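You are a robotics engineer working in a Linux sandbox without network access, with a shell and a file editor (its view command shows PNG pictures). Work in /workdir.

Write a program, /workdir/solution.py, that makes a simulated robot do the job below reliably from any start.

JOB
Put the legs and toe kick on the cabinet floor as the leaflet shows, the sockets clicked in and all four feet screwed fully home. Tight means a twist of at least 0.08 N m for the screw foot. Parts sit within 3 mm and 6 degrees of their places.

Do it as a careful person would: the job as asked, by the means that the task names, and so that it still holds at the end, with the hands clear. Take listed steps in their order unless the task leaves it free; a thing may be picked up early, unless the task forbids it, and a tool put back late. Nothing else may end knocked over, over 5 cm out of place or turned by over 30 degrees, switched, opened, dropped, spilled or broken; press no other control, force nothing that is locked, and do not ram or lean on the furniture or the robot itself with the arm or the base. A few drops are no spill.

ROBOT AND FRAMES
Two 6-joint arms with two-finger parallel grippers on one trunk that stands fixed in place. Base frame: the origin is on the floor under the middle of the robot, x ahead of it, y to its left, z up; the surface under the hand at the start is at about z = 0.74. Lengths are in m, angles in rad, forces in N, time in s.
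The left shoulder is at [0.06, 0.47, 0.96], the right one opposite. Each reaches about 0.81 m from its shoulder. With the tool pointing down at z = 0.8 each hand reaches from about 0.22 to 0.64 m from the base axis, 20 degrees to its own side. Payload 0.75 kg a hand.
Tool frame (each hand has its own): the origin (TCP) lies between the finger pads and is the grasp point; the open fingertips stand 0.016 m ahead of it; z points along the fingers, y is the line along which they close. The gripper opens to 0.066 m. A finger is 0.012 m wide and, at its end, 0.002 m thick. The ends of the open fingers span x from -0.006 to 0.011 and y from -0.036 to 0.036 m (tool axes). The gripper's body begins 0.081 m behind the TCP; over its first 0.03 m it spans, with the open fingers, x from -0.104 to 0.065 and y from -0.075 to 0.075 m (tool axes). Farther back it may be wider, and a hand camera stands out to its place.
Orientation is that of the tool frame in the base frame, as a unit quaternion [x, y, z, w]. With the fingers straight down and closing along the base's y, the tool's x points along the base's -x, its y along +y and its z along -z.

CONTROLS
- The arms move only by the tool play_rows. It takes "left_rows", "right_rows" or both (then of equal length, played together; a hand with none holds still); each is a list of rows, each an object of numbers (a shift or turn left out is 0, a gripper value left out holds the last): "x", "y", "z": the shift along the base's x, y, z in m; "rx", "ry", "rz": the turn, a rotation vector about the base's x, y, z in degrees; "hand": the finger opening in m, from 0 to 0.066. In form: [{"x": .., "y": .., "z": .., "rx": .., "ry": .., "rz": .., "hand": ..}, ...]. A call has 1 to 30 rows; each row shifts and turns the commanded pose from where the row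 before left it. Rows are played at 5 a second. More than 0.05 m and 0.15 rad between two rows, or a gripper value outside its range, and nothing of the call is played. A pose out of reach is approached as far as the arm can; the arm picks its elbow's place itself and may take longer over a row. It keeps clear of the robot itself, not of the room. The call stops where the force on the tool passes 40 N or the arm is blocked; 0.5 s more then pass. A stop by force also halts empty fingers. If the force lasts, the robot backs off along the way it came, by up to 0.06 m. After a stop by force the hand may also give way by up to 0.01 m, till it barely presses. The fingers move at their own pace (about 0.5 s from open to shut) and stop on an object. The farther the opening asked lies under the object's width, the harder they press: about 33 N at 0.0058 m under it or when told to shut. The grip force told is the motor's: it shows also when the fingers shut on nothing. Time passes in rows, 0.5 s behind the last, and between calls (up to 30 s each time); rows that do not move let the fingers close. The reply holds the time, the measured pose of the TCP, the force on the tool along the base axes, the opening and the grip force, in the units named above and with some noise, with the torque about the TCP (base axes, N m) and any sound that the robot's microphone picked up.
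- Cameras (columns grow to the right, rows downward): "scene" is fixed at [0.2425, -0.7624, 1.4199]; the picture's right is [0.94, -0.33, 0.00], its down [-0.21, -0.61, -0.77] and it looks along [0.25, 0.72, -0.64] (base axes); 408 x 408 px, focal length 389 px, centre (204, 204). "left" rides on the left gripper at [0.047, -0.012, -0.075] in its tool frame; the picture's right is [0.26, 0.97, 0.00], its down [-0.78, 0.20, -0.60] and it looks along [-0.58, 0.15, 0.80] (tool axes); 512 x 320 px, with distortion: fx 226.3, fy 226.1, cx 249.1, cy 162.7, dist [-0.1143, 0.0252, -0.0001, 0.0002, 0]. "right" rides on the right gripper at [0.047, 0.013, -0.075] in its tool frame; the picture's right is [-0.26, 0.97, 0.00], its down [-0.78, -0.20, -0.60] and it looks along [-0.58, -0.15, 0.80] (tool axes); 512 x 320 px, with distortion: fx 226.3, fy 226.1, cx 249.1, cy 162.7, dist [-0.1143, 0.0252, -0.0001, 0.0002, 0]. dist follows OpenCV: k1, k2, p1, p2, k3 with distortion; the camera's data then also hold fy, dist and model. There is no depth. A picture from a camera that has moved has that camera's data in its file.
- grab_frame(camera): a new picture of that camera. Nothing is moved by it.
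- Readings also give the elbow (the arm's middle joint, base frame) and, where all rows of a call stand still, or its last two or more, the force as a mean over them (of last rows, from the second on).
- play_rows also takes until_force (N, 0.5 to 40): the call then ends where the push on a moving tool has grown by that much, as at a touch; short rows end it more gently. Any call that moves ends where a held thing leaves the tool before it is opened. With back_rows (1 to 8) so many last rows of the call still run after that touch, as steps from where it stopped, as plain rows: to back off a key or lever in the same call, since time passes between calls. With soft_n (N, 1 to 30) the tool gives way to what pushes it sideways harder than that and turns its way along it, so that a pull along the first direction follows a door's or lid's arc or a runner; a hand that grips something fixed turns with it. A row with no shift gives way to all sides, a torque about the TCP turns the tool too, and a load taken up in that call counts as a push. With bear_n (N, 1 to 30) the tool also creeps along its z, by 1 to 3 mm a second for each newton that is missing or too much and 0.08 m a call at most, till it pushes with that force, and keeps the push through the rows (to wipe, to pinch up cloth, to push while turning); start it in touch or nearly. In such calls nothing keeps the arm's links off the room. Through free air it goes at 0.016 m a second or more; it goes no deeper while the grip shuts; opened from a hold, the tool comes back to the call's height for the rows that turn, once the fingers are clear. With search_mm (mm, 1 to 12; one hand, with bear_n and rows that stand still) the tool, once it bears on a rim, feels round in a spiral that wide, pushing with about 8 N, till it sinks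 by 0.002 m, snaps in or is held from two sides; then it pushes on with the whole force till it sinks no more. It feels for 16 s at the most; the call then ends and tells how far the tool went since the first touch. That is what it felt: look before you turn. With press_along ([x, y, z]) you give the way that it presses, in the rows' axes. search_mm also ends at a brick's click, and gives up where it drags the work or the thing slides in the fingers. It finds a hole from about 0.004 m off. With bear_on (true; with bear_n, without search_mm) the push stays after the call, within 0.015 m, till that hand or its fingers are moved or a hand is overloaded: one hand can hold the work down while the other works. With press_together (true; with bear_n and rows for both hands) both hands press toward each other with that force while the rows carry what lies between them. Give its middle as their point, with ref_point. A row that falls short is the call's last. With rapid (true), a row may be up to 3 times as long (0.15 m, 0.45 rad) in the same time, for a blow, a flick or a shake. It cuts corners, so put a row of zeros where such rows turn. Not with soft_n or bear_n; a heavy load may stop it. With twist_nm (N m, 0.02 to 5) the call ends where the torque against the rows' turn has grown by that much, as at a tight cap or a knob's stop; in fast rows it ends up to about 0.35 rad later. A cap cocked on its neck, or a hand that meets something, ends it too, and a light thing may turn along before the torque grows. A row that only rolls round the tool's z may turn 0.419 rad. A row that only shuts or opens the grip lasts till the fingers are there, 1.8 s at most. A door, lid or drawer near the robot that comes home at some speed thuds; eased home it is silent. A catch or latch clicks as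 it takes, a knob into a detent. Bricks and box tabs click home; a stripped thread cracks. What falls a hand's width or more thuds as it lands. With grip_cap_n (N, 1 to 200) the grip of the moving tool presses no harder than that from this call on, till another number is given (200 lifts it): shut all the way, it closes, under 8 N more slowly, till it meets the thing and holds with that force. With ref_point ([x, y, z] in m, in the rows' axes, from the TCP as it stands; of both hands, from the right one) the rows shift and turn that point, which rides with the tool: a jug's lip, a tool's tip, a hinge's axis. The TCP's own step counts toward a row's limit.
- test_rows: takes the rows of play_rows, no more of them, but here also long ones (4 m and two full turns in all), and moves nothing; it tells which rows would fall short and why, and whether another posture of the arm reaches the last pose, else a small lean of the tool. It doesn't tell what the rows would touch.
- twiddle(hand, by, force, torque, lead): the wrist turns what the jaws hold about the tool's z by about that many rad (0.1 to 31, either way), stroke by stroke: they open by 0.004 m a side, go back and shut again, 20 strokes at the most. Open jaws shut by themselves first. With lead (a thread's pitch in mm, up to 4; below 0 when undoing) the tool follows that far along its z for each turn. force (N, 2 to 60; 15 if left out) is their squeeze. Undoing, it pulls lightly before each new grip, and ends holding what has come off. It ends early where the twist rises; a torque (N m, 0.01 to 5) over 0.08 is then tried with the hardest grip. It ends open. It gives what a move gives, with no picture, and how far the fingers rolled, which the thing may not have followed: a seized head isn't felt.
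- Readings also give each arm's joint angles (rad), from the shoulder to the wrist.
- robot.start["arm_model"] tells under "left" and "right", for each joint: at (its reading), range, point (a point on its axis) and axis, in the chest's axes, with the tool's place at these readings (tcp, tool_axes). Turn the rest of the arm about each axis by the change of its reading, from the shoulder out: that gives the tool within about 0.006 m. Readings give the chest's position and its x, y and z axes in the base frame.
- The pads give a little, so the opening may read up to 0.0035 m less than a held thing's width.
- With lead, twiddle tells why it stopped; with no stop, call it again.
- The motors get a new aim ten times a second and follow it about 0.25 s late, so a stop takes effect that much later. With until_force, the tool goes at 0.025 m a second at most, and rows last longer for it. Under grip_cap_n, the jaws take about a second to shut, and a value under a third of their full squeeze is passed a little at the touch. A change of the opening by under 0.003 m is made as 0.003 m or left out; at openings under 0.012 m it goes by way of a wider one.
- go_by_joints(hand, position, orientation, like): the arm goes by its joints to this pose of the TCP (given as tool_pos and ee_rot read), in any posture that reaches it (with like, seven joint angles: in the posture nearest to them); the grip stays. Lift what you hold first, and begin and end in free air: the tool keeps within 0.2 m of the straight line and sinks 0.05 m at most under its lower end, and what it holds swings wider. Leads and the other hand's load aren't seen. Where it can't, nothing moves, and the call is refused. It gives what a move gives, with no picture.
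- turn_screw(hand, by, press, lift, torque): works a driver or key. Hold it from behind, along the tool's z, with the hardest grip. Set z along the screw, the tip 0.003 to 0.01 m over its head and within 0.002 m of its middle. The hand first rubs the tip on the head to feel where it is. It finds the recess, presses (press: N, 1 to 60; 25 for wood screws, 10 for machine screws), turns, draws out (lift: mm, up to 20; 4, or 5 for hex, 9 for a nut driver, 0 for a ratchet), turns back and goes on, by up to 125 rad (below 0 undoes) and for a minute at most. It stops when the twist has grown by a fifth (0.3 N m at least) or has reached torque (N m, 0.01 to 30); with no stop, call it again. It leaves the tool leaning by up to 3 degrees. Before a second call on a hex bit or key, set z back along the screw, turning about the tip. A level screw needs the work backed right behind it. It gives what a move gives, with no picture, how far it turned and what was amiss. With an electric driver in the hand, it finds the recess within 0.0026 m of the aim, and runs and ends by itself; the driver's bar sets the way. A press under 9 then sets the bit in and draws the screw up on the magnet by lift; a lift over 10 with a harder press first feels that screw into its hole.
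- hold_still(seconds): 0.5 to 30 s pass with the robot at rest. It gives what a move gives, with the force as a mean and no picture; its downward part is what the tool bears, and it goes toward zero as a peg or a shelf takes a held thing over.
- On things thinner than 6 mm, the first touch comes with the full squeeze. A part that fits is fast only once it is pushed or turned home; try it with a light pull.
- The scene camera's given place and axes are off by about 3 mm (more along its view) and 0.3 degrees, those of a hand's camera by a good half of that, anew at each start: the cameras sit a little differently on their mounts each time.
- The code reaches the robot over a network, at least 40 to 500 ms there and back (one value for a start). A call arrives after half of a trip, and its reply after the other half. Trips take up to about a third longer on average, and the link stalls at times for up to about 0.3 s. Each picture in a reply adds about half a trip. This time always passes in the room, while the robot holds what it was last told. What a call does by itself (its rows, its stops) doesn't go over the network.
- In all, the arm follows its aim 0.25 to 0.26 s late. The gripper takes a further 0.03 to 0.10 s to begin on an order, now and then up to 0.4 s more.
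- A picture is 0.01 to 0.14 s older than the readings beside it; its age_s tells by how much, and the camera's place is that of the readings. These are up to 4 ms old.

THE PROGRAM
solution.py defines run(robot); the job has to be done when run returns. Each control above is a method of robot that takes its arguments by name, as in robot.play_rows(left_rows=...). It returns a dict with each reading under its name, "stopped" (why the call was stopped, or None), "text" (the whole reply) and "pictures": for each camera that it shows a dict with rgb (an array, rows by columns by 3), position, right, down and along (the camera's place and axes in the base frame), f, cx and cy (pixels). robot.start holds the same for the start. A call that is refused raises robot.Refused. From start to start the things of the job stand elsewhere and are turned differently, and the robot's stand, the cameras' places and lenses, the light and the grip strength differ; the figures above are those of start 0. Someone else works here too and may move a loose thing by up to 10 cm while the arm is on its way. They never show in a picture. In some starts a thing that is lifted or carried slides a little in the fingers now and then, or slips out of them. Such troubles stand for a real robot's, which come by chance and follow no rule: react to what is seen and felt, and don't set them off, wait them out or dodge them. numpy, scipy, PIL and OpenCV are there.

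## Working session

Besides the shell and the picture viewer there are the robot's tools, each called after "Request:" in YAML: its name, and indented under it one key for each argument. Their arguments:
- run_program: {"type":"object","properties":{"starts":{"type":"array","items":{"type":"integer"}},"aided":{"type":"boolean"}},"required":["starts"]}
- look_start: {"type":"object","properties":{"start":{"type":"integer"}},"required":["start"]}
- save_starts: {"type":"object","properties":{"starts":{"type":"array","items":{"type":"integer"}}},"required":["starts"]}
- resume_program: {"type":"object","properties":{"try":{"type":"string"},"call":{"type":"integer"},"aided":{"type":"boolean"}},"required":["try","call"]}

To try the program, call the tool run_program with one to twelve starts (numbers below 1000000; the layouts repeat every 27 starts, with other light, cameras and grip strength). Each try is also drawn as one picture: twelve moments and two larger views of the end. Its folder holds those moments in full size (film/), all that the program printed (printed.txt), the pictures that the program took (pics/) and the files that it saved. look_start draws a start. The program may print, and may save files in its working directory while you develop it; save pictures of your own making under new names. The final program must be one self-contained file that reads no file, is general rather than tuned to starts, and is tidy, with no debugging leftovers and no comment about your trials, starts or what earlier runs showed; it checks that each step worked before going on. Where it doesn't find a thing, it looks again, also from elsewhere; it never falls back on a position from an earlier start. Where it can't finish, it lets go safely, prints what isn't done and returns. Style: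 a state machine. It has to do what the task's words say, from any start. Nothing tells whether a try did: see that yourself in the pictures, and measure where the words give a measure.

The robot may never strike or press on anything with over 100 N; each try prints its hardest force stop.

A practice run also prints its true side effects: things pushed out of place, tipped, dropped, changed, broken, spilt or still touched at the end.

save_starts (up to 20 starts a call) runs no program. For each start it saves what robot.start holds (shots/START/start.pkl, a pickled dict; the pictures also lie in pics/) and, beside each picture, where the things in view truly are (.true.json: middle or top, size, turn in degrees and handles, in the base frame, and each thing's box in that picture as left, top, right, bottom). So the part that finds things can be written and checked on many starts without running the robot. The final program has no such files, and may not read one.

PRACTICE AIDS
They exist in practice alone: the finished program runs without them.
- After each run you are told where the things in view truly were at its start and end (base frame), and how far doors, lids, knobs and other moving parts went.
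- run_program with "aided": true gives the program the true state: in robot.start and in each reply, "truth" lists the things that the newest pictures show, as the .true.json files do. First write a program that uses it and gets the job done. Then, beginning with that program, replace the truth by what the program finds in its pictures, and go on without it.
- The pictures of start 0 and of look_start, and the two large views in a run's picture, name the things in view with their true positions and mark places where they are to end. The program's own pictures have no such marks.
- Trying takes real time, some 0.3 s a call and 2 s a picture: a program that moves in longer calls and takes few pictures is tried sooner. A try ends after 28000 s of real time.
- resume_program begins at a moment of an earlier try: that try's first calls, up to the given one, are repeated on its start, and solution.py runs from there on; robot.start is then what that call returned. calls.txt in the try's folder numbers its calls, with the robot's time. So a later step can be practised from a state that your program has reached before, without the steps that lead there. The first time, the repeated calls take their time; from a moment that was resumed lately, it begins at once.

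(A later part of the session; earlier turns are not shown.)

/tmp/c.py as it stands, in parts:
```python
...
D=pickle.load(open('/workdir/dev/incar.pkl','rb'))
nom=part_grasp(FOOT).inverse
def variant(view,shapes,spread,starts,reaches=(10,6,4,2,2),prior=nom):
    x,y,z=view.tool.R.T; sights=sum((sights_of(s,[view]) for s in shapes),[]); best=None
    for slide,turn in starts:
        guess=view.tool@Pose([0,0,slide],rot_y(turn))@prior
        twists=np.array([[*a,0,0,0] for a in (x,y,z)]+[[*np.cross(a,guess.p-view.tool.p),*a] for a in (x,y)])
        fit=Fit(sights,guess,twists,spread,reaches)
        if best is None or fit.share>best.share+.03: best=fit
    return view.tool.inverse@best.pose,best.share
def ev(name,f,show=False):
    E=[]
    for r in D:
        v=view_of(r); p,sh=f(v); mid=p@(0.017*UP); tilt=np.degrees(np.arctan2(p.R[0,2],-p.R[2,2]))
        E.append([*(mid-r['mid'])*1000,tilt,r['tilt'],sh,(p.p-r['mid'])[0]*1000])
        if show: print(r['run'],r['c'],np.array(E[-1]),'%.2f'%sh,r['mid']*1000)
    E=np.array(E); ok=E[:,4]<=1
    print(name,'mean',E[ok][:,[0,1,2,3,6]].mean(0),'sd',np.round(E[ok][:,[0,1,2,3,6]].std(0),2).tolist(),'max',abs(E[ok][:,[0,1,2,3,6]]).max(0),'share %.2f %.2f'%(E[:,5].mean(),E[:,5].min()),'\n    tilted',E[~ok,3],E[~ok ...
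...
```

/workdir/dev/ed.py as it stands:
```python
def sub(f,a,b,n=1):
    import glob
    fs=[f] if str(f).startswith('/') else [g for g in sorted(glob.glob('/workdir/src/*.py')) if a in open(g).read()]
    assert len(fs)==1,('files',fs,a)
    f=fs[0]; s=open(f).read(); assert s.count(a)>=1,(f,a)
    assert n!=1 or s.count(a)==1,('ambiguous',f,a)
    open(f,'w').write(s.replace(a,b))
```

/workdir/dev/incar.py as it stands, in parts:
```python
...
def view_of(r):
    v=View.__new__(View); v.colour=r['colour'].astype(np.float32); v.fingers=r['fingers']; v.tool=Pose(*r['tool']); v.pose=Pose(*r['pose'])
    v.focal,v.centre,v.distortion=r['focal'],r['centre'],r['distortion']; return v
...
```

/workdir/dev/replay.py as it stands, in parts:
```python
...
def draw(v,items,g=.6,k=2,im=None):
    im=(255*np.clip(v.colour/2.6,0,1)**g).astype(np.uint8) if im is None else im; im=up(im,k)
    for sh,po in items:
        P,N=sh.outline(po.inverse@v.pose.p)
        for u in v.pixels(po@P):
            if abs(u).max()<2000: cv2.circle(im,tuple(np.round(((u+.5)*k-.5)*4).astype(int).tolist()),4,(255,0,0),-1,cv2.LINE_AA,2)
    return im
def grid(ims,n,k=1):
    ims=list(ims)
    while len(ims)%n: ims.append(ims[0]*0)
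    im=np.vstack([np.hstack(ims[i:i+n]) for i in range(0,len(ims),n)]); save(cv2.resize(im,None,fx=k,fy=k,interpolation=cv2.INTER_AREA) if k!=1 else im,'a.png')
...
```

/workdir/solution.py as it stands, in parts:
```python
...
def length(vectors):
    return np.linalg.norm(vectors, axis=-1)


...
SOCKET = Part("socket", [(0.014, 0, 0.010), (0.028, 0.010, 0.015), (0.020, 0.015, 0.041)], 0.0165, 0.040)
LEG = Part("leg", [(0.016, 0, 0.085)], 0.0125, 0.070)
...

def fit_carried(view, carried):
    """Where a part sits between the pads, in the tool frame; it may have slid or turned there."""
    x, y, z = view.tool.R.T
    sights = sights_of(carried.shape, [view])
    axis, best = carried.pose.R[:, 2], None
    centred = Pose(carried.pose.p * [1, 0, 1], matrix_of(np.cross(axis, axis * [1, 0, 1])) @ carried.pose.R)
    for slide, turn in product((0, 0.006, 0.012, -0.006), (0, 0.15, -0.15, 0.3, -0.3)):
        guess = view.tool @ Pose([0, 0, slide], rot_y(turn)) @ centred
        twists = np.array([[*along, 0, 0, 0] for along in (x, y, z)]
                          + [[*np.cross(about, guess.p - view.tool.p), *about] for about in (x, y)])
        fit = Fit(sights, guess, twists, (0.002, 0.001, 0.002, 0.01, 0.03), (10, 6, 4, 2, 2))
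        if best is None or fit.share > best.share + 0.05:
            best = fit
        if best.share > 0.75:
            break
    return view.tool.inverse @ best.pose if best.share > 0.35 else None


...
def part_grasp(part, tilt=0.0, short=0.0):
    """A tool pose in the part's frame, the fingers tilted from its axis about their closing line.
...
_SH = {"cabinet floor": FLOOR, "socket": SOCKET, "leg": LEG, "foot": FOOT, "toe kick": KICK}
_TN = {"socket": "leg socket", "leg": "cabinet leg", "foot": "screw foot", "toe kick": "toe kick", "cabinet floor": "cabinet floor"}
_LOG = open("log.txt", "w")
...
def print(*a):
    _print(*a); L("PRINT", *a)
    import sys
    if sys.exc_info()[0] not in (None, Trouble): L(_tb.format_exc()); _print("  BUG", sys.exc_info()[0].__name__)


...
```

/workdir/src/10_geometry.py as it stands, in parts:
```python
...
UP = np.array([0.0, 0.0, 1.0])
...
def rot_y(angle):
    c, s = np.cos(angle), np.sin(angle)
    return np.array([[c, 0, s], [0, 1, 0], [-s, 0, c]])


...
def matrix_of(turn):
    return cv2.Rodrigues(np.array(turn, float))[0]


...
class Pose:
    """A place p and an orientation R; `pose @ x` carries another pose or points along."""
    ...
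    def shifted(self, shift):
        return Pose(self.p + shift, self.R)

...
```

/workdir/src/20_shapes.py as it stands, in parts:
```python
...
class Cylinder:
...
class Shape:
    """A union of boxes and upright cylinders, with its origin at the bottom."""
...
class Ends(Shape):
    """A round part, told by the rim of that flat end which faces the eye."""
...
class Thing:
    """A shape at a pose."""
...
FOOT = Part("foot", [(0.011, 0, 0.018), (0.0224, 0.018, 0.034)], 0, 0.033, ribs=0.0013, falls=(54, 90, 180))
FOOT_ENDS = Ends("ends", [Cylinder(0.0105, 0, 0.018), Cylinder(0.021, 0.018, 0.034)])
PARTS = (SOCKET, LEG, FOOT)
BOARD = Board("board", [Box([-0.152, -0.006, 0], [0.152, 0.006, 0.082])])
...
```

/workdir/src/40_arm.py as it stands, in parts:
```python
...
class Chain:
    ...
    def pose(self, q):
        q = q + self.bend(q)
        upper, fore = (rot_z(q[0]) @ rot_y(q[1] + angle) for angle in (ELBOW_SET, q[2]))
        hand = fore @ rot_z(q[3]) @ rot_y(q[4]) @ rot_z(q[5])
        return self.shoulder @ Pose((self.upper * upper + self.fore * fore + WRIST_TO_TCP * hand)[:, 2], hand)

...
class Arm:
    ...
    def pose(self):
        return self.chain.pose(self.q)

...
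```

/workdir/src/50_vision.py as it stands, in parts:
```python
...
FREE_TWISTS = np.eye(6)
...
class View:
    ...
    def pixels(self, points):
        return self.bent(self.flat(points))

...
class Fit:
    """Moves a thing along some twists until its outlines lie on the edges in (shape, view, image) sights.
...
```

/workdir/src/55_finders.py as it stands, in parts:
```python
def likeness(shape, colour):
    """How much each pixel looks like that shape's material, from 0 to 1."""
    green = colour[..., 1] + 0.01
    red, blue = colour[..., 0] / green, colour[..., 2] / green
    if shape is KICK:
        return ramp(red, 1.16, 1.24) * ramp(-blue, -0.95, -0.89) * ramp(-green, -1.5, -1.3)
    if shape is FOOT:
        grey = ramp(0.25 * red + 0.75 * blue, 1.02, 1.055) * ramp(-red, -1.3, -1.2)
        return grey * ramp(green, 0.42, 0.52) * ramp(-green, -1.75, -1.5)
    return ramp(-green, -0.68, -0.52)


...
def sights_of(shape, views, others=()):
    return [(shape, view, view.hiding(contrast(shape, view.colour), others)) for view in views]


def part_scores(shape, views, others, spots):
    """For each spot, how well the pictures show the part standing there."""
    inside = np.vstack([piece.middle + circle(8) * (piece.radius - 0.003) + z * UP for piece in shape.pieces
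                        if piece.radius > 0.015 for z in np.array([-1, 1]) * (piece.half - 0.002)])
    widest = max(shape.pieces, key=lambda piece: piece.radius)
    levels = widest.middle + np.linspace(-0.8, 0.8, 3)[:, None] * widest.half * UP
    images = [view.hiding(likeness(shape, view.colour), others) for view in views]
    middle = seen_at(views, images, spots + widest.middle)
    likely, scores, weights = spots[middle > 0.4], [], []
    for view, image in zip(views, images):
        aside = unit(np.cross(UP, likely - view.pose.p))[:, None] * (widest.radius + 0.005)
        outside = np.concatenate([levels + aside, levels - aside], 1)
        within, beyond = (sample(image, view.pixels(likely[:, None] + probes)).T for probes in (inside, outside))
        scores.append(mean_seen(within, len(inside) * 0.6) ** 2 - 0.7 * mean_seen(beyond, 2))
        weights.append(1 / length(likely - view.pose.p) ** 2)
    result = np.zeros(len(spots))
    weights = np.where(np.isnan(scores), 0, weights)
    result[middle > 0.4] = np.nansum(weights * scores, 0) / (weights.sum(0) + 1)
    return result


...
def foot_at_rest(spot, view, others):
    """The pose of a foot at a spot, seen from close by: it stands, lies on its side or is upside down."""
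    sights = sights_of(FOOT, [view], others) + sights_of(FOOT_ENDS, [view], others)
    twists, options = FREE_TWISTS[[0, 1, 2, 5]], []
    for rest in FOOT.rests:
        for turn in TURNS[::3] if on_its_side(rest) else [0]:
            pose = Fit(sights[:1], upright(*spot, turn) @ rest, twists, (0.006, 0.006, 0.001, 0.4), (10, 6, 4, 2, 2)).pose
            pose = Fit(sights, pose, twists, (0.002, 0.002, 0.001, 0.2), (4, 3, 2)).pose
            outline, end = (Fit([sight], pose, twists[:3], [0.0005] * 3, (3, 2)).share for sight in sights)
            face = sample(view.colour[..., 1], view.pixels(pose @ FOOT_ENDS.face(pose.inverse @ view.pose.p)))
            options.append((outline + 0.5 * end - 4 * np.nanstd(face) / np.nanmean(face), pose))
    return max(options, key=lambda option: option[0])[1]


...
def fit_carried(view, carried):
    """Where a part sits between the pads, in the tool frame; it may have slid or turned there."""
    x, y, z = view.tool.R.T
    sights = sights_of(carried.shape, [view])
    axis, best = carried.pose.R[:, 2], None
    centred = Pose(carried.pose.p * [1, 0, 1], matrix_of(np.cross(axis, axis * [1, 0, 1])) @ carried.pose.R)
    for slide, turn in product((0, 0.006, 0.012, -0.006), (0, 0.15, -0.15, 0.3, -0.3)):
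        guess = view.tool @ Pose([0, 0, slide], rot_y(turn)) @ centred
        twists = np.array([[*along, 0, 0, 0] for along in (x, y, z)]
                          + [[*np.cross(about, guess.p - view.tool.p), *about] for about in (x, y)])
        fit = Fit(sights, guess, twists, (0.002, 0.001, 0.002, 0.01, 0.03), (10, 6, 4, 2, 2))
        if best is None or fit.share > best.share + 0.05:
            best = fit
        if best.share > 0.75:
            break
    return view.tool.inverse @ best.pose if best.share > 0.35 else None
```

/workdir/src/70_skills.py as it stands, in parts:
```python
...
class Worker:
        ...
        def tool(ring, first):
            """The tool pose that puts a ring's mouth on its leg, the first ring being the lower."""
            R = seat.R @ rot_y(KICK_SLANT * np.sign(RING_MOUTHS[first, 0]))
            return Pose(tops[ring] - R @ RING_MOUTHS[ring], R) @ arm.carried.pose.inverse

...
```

```bash
cd /workdir && cat > /tmp/d.py <<'E'
exec(open('/tmp/c.py').read().split("if __name__")[0])
S=[(0,0),(0,.15),(0,-.15)]
for rad,rf in product((.0213,.0216,.022),(.0224,.023)):
    FOOT_ENDS.pieces[1].radius=rad; FOOT.pieces[1].radius=rf
    for sp in ((.002,.001,.002,.01,.03),(.003,.001,.003,.01,.06)):
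        ev('both %s %s %s'%(rad,rf,sp[-1]),lambda v:variant(v,[FOOT,FOOT_ENDS],sp,S))
r=D[0]; ims=[]
FOOT_ENDS.pieces[1].radius=.0216; FOOT.pieces[1].radius=.0224
for r in [D[0],D[10],D[25],[d for d in D if d['tilt']>10][0]]:
    v=view_of(r); p,_=variant(v,[FOOT,FOOT_ENDS],(.003,.001,.003,.01,.06),S)
    u=v.pixels(v.tool@p@(.03*UP)).astype(int)
    im=draw(v,[(FOOT,v.tool@p),(FOOT_ENDS,v.tool@p)],k=4); ims.append(im[4*u[1]-320:4*u[1]+320,4*u[0]-320:4*u[0]+320])
grid(ims,2,.8)
E
python /tmp/d.py | cut -c1-200
```

```text
both 0.0213 0.0224 0.03 mean [ 1.2  0.1 -0.9  0.1  1.1] sd [0.65, 0.58, 0.72, 1.11, 0.87] max [2.9 1.3 2.2 5.3 4.5] share 0.87 0.78 
    tilted [-2.4  2.  10.2  9.5 10.6  9.8  9.   9.3] [ 3.  3. 11. 11. 12. 12. 12. 13.] [1.  2.8 2.7 3.3 2.8 2.6 2.4 1.4]
both 0.0213 0.0224 0.06 mean [ 1.2  0.2 -1.   0.2  1.1] sd [0.69, 0.57, 0.83, 0.79, 0.85] max [2.8 1.4 2.4 1.8 3.1] share 0.88 0.79 
    tilted [-3.   2.2  9.4  8.7 11.2  6.6 12.   7.9] [ 3.  3. 11. 11. 12. 12. 12. 13.] [1.3 2.8 3.1 3.7 2.8 3.9 2.9 2. ]
both 0.0213 0.023 0.03 mean [ 0.6  0.1 -0.3  0.7  0.4] sd [0.75, 0.55, 0.85, 1.46, 1.06] max [2.8 1.6 2.  3.8 3.2] share 0.82 0.69 
    tilted [-1.8  2.9 11.1 10.7 11.5 10.5 10.  10.2] [ 3.  3. 11. 11. 12. 12. 12. 13.] [0.5 2.2 2.2 2.6 2.4 2.  1.9 1. ]
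both 0.0213 0.023 0.06 mean [ 0.5  0.1 -0.1  1.4  0. ] sd [0.72, 0.54, 0.85, 0.86, 0.9] max [2.  1.3 1.9 3.4 2. ] share 0.82 0.70 
    tilted [-1.5  3.6 10.6 10.5 11.2  8.5  8.4  9.2] [ 3.  3. 11. 11. 12. 12. 12. 13.] [0.2 1.9 2.3 2.8 2.5 2.9 1.9 1.4]
both 0.0216 0.0224 0.03 mean [ 1.   0.1 -0.5 -0.6  1.2] sd [0.65, 0.57, 0.72, 1.08, 0.87] max [2.5 1.3 1.8 5.7 4. ] share 0.88 0.80 
    tilted [-3.1  1.7  9.7  3.6 10.   9.3  8.2  8.6] [ 3.  3. 11. 11. 12. 12. 12. 13.] [0.8 2.4 2.4 4.4 2.6 2.9 2.1 1.1]
both 0.0216 0.0224 0.06 mean [ 1.1  0.1 -0.6 -0.7  1.3] sd [0.7, 0.57, 0.82, 0.77, 0.86] max [2.8 1.2 2.  2.3 3.4] share 0.89 0.81 
    tilted [-3.5  0.3 10.2  9.  11.1 10.1 10.6  8.4] [ 3.  3. 11. 11. 12. 12. 12. 13.] [1.  2.9 2.2 3.1 2.3 3.5 2.8 1.2]
both 0.0216 0.023 0.03 mean [0.3 0.1 0.3 0.5 0.2] sd [0.67, 0.53, 0.81, 0.79, 0.83] max [1.8 1.6 2.5 3.1 2.7] share 0.84 0.72 
    tilted [-4.2  2.2 10.5  2.9 10.9  9.1  9.4  9.2] [ 3.  3. 11. 11. 12. 12. 12. 13.] [1.3 2.  1.8 3.7 2.1 2.1 1.6 0.9]
both 0.0216 0.023 0.06 mean [0.3 0.1 0.4 0.6 0.1] sd [0.71, 0.55, 0.81, 1.13, 0.94] max [1.8 1.5 2.1 4.3 2.9] share 0.85 0.74 
    tilted [-2.2 10.1  9.8  9.2 10.4 11.2 13.1  8.3] [ 3.  3. 11. 11. 12. 12. 12. 13.] [0.1 1.1 2.2 2.8 2.3 2.8 2.2 1.2]
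both 0.022 0.0224 0.03 mean [ 0.9  0.1  0.  -1.6  1.3] sd [0.84, 0.54, 0.8, 1.37, 1.16] max [2.5 1.3 2.  6.4 3.7] share 0.88 0.78 
    tilted [-5.6  2.2  9.3  5.1 10.1  9.5 10.5  8.8] [ 3.  3. 11. 11. 12. 12. 12. 13.] [1.5 1.9 1.9 4.6 2.1 2.9 2.2 0.1]
both 0.022 0.0224 0.06 mean [ 1.   0.1 -0.2 -1.8  1.5] sd [0.66, 0.53, 0.87, 0.75, 0.79] max [2.4 1.3 2.  3.3 3.2] share 0.90 0.83 
    tilted [-4.5  0.7  7.6  7.1  8.1  8.5  9.2  7.8] [ 3.  3. 11. 11. 12. 12. 12. 13.] [0.8 2.7 2.8 3.5 2.9 3.4 2.9 0.7]
both 0.022 0.023 0.03 mean [ 0.1  0.1  0.9 -0.4  0.2] sd [0.63, 0.54, 0.78, 0.6, 0.74] max [1.6 1.5 2.8 2.  1.9] share 0.88 0.81 
    tilted [-4.8  1.2  9.7  9.  10.  10.6  8.4  4.8] [ 3.  3. 11. 11. 12. 12. 12. 13.] [0.8 1.7 1.5 2.1 1.7 2.1 1.2 2.2]
both 0.022 0.023 0.06 mean [ 0.1  0.1  0.9 -0.2  0.2] sd [0.67, 0.55, 0.82, 2.3, 1.06] max [ 1.7  1.6  2.9 16.5  5.3] share 0.88 0.80 
    tilted [-3.6  9.2  9.1 16.4  9.2 10.4 12.4  7.1] [ 3.  3. 11. 11. 12. 12. 12. 13.] [0.1 0.8 1.8 1.8 2.2 2.4 1.9 1. ]
```

View /workdir/v/a.png

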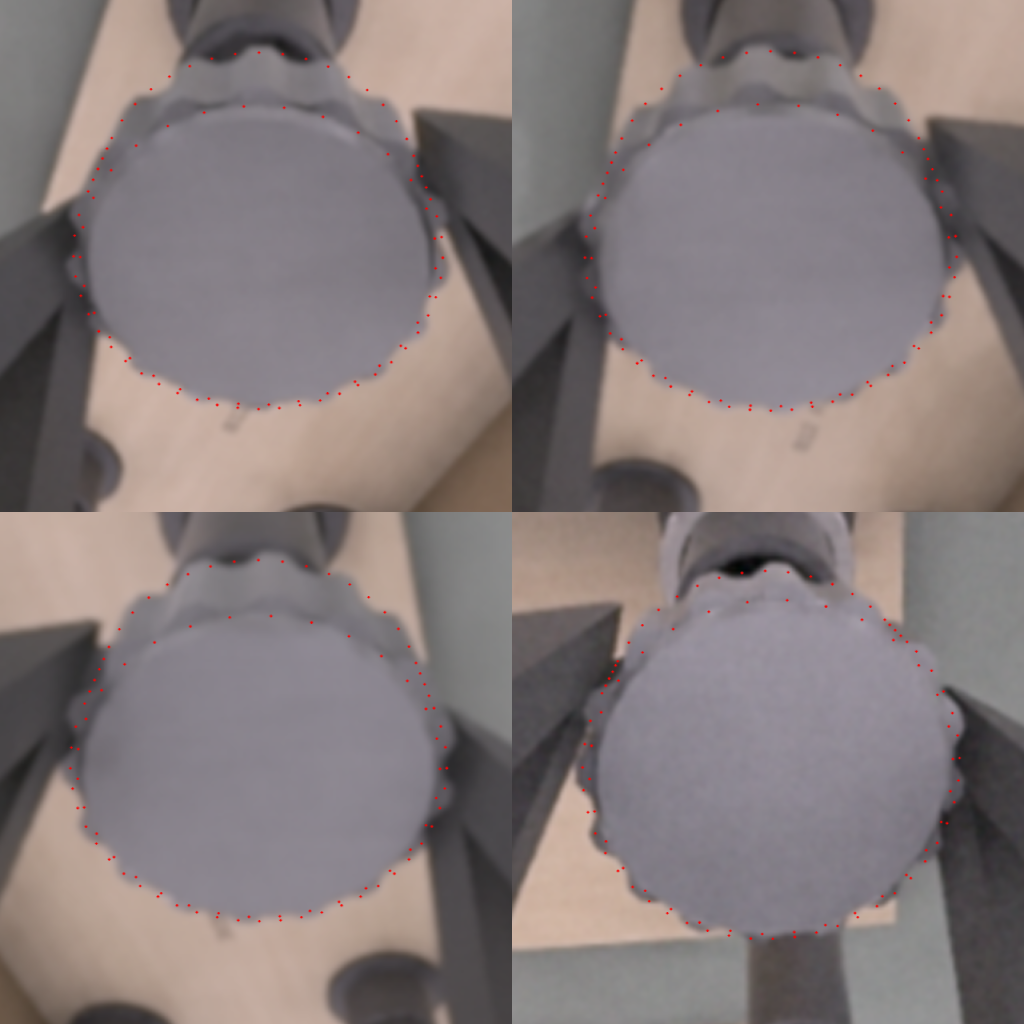

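```bash
cd /workdir && cat > /tmp/e.py <<'E'
exec(open('/workdir/dev/ed.py').read())
sub(0,'''FOOT_ENDS = Ends("ends", [Cylinder(0.0105, 0, 0.018), Cylinder(0.021, 0.018, 0.034)])
''','''FOOT_RIBS = Shape("ribs", [Cylinder(0.011, 0, 0.018), Cylinder(0.023, 0.018, 0.034)], ribs=0.0013)   # from close by
FOOT_ENDS = Ends("ends", [Cylinder(0.0105, 0, 0.018), Cylinder(0.022, 0.018, 0.034)])
''')
sub(0,'''    if shape is FOOT:
        return 4 *''','''    if shape in (FOOT, FOOT_RIBS):
        return 4 *''')
sub(0,'''def part_scores(''','''def close_sights(part, view, others=()):
    """From close by, the rim of a foot's flat end shows too; it tells how the foot leans."""
    return [sights_of(shape, [view], others)[0] for shape in ((FOOT_RIBS, FOOT_ENDS) if part is FOOT else [part])]


def part_scores(''')
sub(0,'''    sights = sights_of(FOOT, [view], others) + sights_of(FOOT_ENDS, [view], others)
    twists, options = FREE_TWISTS[[0, 1, 2, 5]], []
''','''    sights, twists, options = close_sights(FOOT, view, others), FREE_TWISTS[[0, 1, 2, 5]], []
''')
sub(0,'''    sights = sights_of(carried.shape, [view])
''','''    sights = close_sights(carried.shape, view)
''')
sub(0,'''        if best is None or fit.share > best.share + 0.05:
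            best = fit
        if best.share > 0.75:
            break''','''        if best is None or fit.share > best.share + 0.04:
            best = fit
        if best.share > 0.75 and turn < 0:
            break''')
E
python /tmp/e.py; cat > /tmp/d.py <<'E'
exec(open('/tmp/c.py').read().split("if __name__")[0])
ev('src',lambda v:(fit_carried(v,Thing(FOOT,nom)),0))
def twice(v,n=4):
    p=nom
    for _ in range(n): p=fit_carried(v,Thing(FOOT,p))
    return p,0
ev('x4',twice)
for dx in (-.003,.003):
    ev('off %s'%dx,lambda v:(fit_carried(v,Thing(FOOT,nom.shifted([dx,0,0]))),0))
E
python /tmp/d.py
```

```text
src mean [ 0.1  0.1  0.9 -0.4  0.2] sd [0.63, 0.54, 0.78, 0.6, 0.74] max [1.6 1.5 2.8 2.  1.9] share 0.00 0.00 
    tilted [-4.8  1.2  9.7  9.  10.  10.6  8.4  4.8] [ 3.  3. 11. 11. 12. 12. 12. 13.] [0.8 1.7 1.5 2.1 1.7 2.1 1.2 2.2]
x4 mean [ 0.2  0.1  0.9 -0.6  0.3] sd [0.72, 0.53, 0.89, 0.88, 0.9] max [1.9 1.6 2.9 2.5 2.5] share 0.00 0.00 
    tilted [-3.6  1.8 10.   9.1 10.9 11.5  7.3 14.3] [ 3.  3. 11. 11. 12. 12. 12. 13.] [ 0.1  1.5  1.5  2.1  1.5  2.   1.9 -0.2]
off -0.003 mean [ 0.   0.1  1.  -0.5  0.2] sd [0.62, 0.54, 0.77, 1.07, 0.82] max [1.5 1.6 2.9 5.8 2.7] share 0.00 0.00 
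    tilted [-3.1  1.1  9.8  9.2 10.1  4.4  8.3  4.9] [ 3.  3. 11. 11. 12. 12. 12. 13.] [-0.1  1.8  1.4  2.1  1.6  3.3  1.3  2.1]
off 0.003 mean [0.6 0.1 0.5 0.1 0.5] sd [0.91, 0.56, 0.9, 4.54, 1.99] max [ 2.3  1.8  2.7 18.3  6.5] share 0.00 0.00 
    tilted [-4.6 19.1 16.9 13.8 18.7 18.7 12.8 18.8] [ 3.  3. 11. 11. 12. 12. 12. 13.] [ 1.1 -1.6  1.5  2.9  1.   1.8  3.8  0.2]
```

```bash
cd /workdir && cat > /tmp/d.py <<'E'
exec(open('/tmp/c.py').read().split("if __name__")[0])
def fc(view, carried, margin, again, sp):
    x, y, z = view.tool.R.T
    sights = close_sights(carried.shape, view)
    axis, best = carried.pose.R[:, 2], None
    centred = Pose(carried.pose.p * [1, 0, 1], matrix_of(np.cross(axis, axis * [1, 0, 1])) @ carried.pose.R)
    for slide, turn in product((0, 0.006, 0.012, -0.006), (0, 0.15, -0.15, 0.3, -0.3)):
        guess = view.tool @ Pose([0, 0, slide], rot_y(turn)) @ centred
        twists = np.array([[*along, 0, 0, 0] for along in (x, y, z)]
                          + [[*np.cross(about, guess.p - view.tool.p), *about] for about in (x, y)])
        if again: guess=Fit(sights[:1], guess, twists[:3], (0.003, 0.001, 0.002), (10, 6, 4)).pose
        fit = Fit(sights, guess, twists, sp, (6,4,2,2) if again else (10, 6, 4, 2, 2))
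        if best is None or fit.share > best.share + margin:
            best = fit
        if best.share > 0.75 and turn < 0:
            break
    return view.tool.inverse @ best.pose, best.share
for margin,again,sp in product((.04,.06),(0,1),((0.002, 0.001, 0.002, 0.01, 0.03),)):
  for dx in (0,-.003,.003):
    ev('m%s a%s off %s'%(margin,again,dx),lambda v:fc(v,Thing(FOOT,nom.shifted([dx,0,0])),margin,again,sp))
E
python /tmp/d.py | sed 's/\[ 3.  3. 11. 11. 12. 12. 12. 13.\]//' | paste - - | cut -c1-260
```

```text
m0.04 a0 off 0 mean [ 0.1  0.1  0.9 -0.4  0.2] sd [0.63, 0.54, 0.78, 0.6, 0.74] max [1.6 1.5 2.8 2.  1.9] share 0.88 0.81 	    tilted [-4.8  1.2  9.7  9.  10.  10.6  8.4  4.8]  [0.8 1.7 1.5 2.1 1.7 2.1 1.2 2.2]
m0.04 a0 off -0.003 mean [ 0.   0.1  1.  -0.5  0.2] sd [0.62, 0.54, 0.77, 1.07, 0.82] max [1.5 1.6 2.9 5.8 2.7] share 0.87 0.78 	    tilted [-3.1  1.1  9.8  9.2 10.1  4.4  8.3  4.9]  [-0.1  1.8  1.4  2.1  1.6  3.3  1.3  2.1]
m0.04 a0 off 0.003 mean [0.6 0.1 0.5 0.1 0.5] sd [0.91, 0.56, 0.9, 4.54, 1.99] max [ 2.3  1.8  2.7 18.3  6.5] share 0.85 0.75 	    tilted [-4.6 19.1 16.9 13.8 18.7 18.7 12.8 18.8]  [ 1.1 -1.6  1.5  2.9  1.   1.8  3.8  0.2]
m0.04 a1 off 0 mean [ 0.   0.1  1.1 -0.4  0.1] sd [0.67, 0.53, 0.83, 0.84, 0.84] max [1.9 1.6 2.8 5.  3.4] share 0.88 0.78 	    tilted [-2.6  6.3  9.6  9.  10.   3.8  8.3  8.5]  [-0.5  0.   1.6  2.2  1.7  3.6  1.2  0.3]
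m0.04 a1 off -0.003 mean [ 0.1  0.1  1.  -0.6  0.2] sd [0.7, 0.55, 0.86, 1.4, 0.99] max [1.6 1.5 2.7 6.1 3.2] share 0.88 0.77 	    tilted [-2.5 -0.4  9.6  9.  10.   3.9  8.3  8.6]  [-0.5  1.5  1.6  2.2  1.7  3.6  1.2  0.3]
m0.04 a1 off 0.003 mean [ 0.1  0.1  1.  -0.5  0.2] sd [0.65, 0.55, 0.79, 1.06, 0.85] max [1.7 1.6 2.7 5.8 2.8] share 0.88 0.78 	    tilted [-2.6  6.2  9.6  8.9 10.   3.7  8.1  8.4]  [-0.4 -0.   1.6  2.2  1.7  3.7  1.4  0.3]
m0.06 a0 off 0 mean [ 0.1  0.1  0.9 -0.4  0.2] sd [0.63, 0.54, 0.78, 0.6, 0.74] max [1.6 1.5 2.8 2.  1.9] share 0.87 0.81 	    tilted [-3.3  1.2  9.7  9.  10.  10.6  8.4  4.8]  [0.  1.7 1.5 2.1 1.7 2.1 1.2 2.2]
m0.06 a0 off -0.003 mean [ 0.   0.1  1.  -0.4  0.1] sd [0.62, 0.54, 0.77, 0.89, 0.78] max [1.5 1.6 2.9 5.8 2.7] share 0.87 0.78 	    tilted [-3.1  1.1  9.8  2.2 10.1  4.4  8.3  4.9]  [-0.1  1.8  1.4  2.8  1.6  3.3  1.3  2.1]
m0.06 a0 off 0.003 mean [0.5 0.1 0.5 0.3 0.4] sd [0.89, 0.56, 0.86, 4.3, 1.89] max [ 2.3  1.8  2.7 18.3  6.5] share 0.85 0.74 	    tilted [-4.6 13.3 16.9 13.8 18.7 18.7 12.8 18.8]  [1.1 1.6 1.5 2.9 1.  1.8 3.8 0.2]
m0.06 a1 off 0 mean [ 0.   0.1  1.1 -0.3  0.1] sd [0.64, 0.53, 0.82, 0.63, 0.75] max [1.6 1.6 2.8 1.9 2. ] share 0.88 0.76 	    tilted [-2.6 -0.4  9.6  9.  10.   3.8  8.3  8.5]  [-0.5  1.5  1.6  2.2  1.7  3.6  1.2  0.3]
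m0.06 a1 off -0.003 mean [-0.   0.1  1.1 -0.3  0.1] sd [0.65, 0.53, 0.85, 0.84, 0.79] max [1.6 1.5 2.7 5.  2. ] share 0.88 0.77 	    tilted [-2.5 -0.4  9.6  9.  10.   3.9  8.3  8.6]  [-0.5  1.5  1.6  2.2  1.7  3.6  1.2  0.3]
m0.06 a1 off 0.003 mean [ 0.   0.1  1.  -0.3  0.1] sd [0.64, 0.54, 0.81, 0.61, 0.75] max [1.7 1.6 2.8 1.8 2. ] share 0.88 0.78 	    tilted [-2.6  6.2  9.6  8.9 10.   3.7  8.1  8.4]  [-0.4 -0.   1.6  2.2  1.7  3.7  1.4  0.3]
```

```bash
cd /workdir && cat > /tmp/e.py <<'E'
exec(open('/workdir/dev/ed.py').read())
sub(0,'''        fit = Fit(sights, guess, twists, (0.002, 0.001, 0.002, 0.01, 0.03), (10, 6, 4, 2, 2))
        if best is None or fit.share > best.share + 0.04:''','''        guess = Fit(sights[:1], guess, twists[:3], (0.003, 0.001, 0.002), (10, 6, 4)).pose if sights[1:] else guess
        fit = Fit(sights, guess, twists, (0.002, 0.001, 0.002, 0.01, 0.03), (10, 6, 4, 2, 2))
        if best is None or fit.share > best.share + 0.055:''')
E
python /tmp/e.py; cat > /tmp/d.py <<'E'
exec(open('/tmp/c.py').read().split("if __name__")[0])
for dx in (0,-.003,.003):
    ev('off %s'%dx,lambda v:(fit_carried(v,Thing(FOOT,nom.shifted([dx,0,0]))),0))
old={}
exec(open('/workdir/runs/056_start66/solution.py').read(),old)
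for run in ['054_start%d'%s for s in range(54,66)]:
    txt=open('/workdir/runs/%s/log.txt'%run).read(); part=None; ins=False; out=[]
    for l in txt.split('\n'):
        if l.startswith('> '):
            m=re.match(r'> pick . (\w+)@',l)
            if m: part=m[1]
            ins=l.startswith('> insert')
        m=re.search(r'=fit_carried#(\d+)',l)
        if m and ins and part!='foot':
            job,v=at(run,int(m[1])); P={'leg':LEG,'socket':SOCKET}[part]; n=part_grasp(P).inverse
            a=fit_carried(v,Thing(P,n)); b=old['fit_carried'](v,old['Thing'](old[part.upper()],n))
            out.append('%.1f'%(length(a.p-b.p)*1000) if a and b else str((a,b)))
    print(run,*out); _logs.clear()
E
python /tmp/d.py | cut -c1-200
```

```text
off 0 mean [ 0.   0.1  1.1 -0.1  0. ] sd [0.66, 0.54, 0.81, 1.44, 0.91] max [ 1.6  1.6  2.8 10.5  4.3] share 0.00 0.00 
    tilted [-2.6  1.5  9.6  9.  10.   3.7  3.1  4.5] [ 3.  3. 11. 11. 12. 12. 12. 13.] [-0.5  1.9  1.6  2.2  1.7  3.7  3.5  2.4]
off -0.003 mean [-0.   0.1  1.1 -0.3  0.1] sd [0.64, 0.54, 0.79, 0.9, 0.81] max [1.6 1.6 2.8 5.7 2.7] share 0.00 0.00 
    tilted [-2.5  1.   9.6  9.1 10.   3.8  3.3  4.8] [ 3.  3. 11. 11. 12. 12. 12. 13.] [-0.6  1.8  1.6  2.1  1.7  3.6  3.4  2.1]
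off 0.003 mean [ 0.   0.1  1.  -0.3  0.1] sd [0.65, 0.53, 0.84, 0.64, 0.76] max [1.7 1.6 2.8 1.8 2. ] share 0.00 0.00 
    tilted [-2.6  1.3  9.6  9.   9.9  4.2  3.4  4.6] [ 3.  3. 11. 11. 12. 12. 12. 13.] [-0.5  1.7  1.6  2.2  1.8  3.9  3.4  2.4]Traceback (most recent call last):
  File "/tmp/d.py", line 16, in <module>
    a=fit_carried(v,Thing(P,n)); b=old['fit_carried'](v,old['Thing'](old[part.upper()],n))
                                   ~~~~~~~~~~~~~~~~~~^^^^^^^^^^^^^^^^^^^^^^^^^^^^^^^^^^^^^
  File "<string>", line 1047, in fit_carried
  File "src", line 92, in __matmul__
ValueError: matmul: Input operand 0 does not have enough dimensions (has 0, gufunc core with signature (n?,k),(k,m?)->(n?,m?) requires 1)
```

```bash
cd /workdir && cat > /tmp/e.py <<'E'
exec(open('/workdir/dev/ed.py').read())
sub(0,'''        guess = Fit(sights[:1], guess, twists[:3], (0.003, 0.001, 0.002), (10, 6, 4)).pose if sights[1:] else guess
        fit = Fit(sights, guess, twists, (0.002, 0.001, 0.002, 0.01, 0.03), (10, 6, 4, 2, 2))
        if best is None or fit.share > best.share + 0.055:''','''        guess = Fit(sights[:1], guess, twists[:3], (0.003, 0.001, 0.002), (10, 6, 4)).pose
        fit = Fit(sights, guess, twists, (0.002, 0.001, 0.002, 0.01, 0.03), (6, 4, 2, 2))
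        if best is None or fit.share > best.share + 0.06:''')
E
python /tmp/e.py; cat > /tmp/d.py <<'E'
exec(open('/tmp/c.py').read().split("if __name__")[0])
for dx in (0,-.003,.003):
    ev('off %s'%dx,lambda v:(fit_carried(v,Thing(FOOT,nom.shifted([dx,0,0]))),0))
o=open('/workdir/runs/056_start66/solution.py').read(); o=o[o.index('def fit_carried'):]; o=o[:o.index('\n\n\n')]
exec(o.replace('def fit_carried','def old_fit'))
for run in ['054_start%d'%s for s in range(54,66)]:
    txt=open('/workdir/runs/%s/log.txt'%run).read(); part=None; ins=False; out=[]
    for l in txt.split('\n'):
        if l.startswith('> '):
            m=re.match(r'> pick . (\w+)@',l)
            if m: part=m[1]
            ins=l.startswith('> insert')
        m=re.search(r'=fit_carried#(\d+)',l)
        if m and ins and part!='foot':
            job,v=at(run,int(m[1])); P={'leg':LEG,'socket':SOCKET}[part]; n=part_grasp(P).inverse
            a=fit_carried(v,Thing(P,n)); b=old_fit(v,Thing(P,n))
            out.append(part[0]+'%.1f'%(length(a.p-b.p)*1000) if a and b else str((a,b)))
    print(run,*out); _logs.clear()
E
python /tmp/d.py | cut -c1-200
```

```text
off 0 mean [ 0.   0.1  1.1 -0.3  0.1] sd [0.64, 0.53, 0.82, 0.63, 0.75] max [1.6 1.6 2.8 1.9 2. ] share 0.00 0.00 
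    tilted [-2.6 -0.4  9.6  9.  10.   3.8  8.3  8.5] [ 3.  3. 11. 11. 12. 12. 12. 13.] [-0.5  1.5  1.6  2.2  1.7  3.6  1.2  0.3]
off -0.003 mean [-0.   0.1  1.1 -0.3  0.1] sd [0.65, 0.53, 0.85, 0.84, 0.79] max [1.6 1.5 2.7 5.  2. ] share 0.00 0.00 
    tilted [-2.5 -0.4  9.6  9.  10.   3.9  8.3  8.6] [ 3.  3. 11. 11. 12. 12. 12. 13.] [-0.5  1.5  1.6  2.2  1.7  3.6  1.2  0.3]
off 0.003 mean [ 0.   0.1  1.  -0.3  0.1] sd [0.64, 0.54, 0.81, 0.61, 0.75] max [1.7 1.6 2.8 1.8 2. ] share 0.00 0.00 
    tilted [-2.6  6.2  9.6  8.9 10.   3.7  8.1  8.4] [ 3.  3. 11. 11. 12. 12. 12. 13.] [-0.4 -0.   1.6  2.2  1.7  3.7  1.4  0.3]
054_start54 s0.0 s0.0 s0.0 s0.0 l0.0 l0.0 l0.0 l0.0 l0.1
054_start55 s0.0 s0.1 s0.0 s0.1 l0.0 l0.0 l0.1 l0.1
054_start56 s0.0 s0.0 s0.0 s0.1 s0.1 s0.0 s0.1 s0.0 l0.0 l0.0 l0.0 l0.0
054_start57 s0.0 s0.0 s0.0 s0.0 l0.1 l0.0 l0.0 l0.0 l0.0 l0.0
054_start58 s0.1 s0.0 s0.0 s0.0 l0.0 l0.0 l0.0 l0.0 l0.0
054_start59 s0.0 s0.0 s0.0 s0.0 l0.0 l0.0 l0.0 l0.0
054_start60 s0.0 s0.0 s0.0 s0.0 l0.0 l0.0 l0.0 l0.0
054_start61 s0.1 s0.0 s0.0 s3.0 l0.0 l0.0 l0.0 l0.1
054_start62 s0.0 s0.0 s0.0 s0.0 l0.0 l0.0 l0.0 l0.1 l0.1
054_start63 s0.0 s0.0 s0.0 s0.0 l0.0 l0.0 l0.0 l0.0
054_start64 s0.0 s0.0 s0.0 s0.0 l0.0 l0.0 l0.0 l0.0 l0.1
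054_start65 s0.0 s0.0 s0.0 s0.0 l0.0 l0.0 l0.0 l0.0
```

```bash
cd /workdir && cat > /tmp/d.py <<'E'
exec(open('/tmp/c.py').read().split("if __name__")[0])
o=open('/workdir/runs/056_start66/solution.py').read(); o=o[o.index('def fit_carried'):]; o=o[:o.index('\n\n\n')]
exec(o.replace('def fit_carried','def old_fit'))
run='054_start61'
txt=open('/workdir/runs/%s/log.txt'%run).read(); part=None; ins=False; out=[]
for l in txt.split('\n'):
    if l.startswith('> '):
        m=re.match(r'> pick . (\w+)@',l)
        if m: part=m[1]
        ins=l.startswith('> insert')
    m=re.search(r'=fit_carried#(\d+)',l)
    if m and ins and part=='socket':
        job,v=at(run,int(m[1])); P=SOCKET; n=part_grasp(P).inverse
        a=fit_carried(v,Thing(P,n)); b=old_fit(v,Thing(P,n))
        if length(a.p-b.p)>.001:
            print(l,fmt(a),fmt(b),[ (t['centre'],t['tilt']) for t in v.truth if t['name']=='leg socket' and t['centre'][2]>.78], fmt(v.tool))
            for p in (a,b): print(Fit(sights_of(P,[v]),v.tool@p,FREE_TWISTS[:1],[1e-6],(2,)).share)
            grid([draw(v,[(P,v.tool@p)],k=3)[150:750,400:1200] for p in (a,b)],2)
E
python /tmp/d.py | cut -c1-300
```

```text
  =fit_carried#345 <[-1.9  1.1 41.1] y131.6 l0.4> <[-2.1  1.  41. ] y-180.0 l0.7> <[-2.   0.6 38.1] y180.0 l1.9> [([0.438, 0.091, 0.8], 0)] <[431.1  90.  817.2] y59.1 l0.6>
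0.8068060116536582
0.7151830060915514
```

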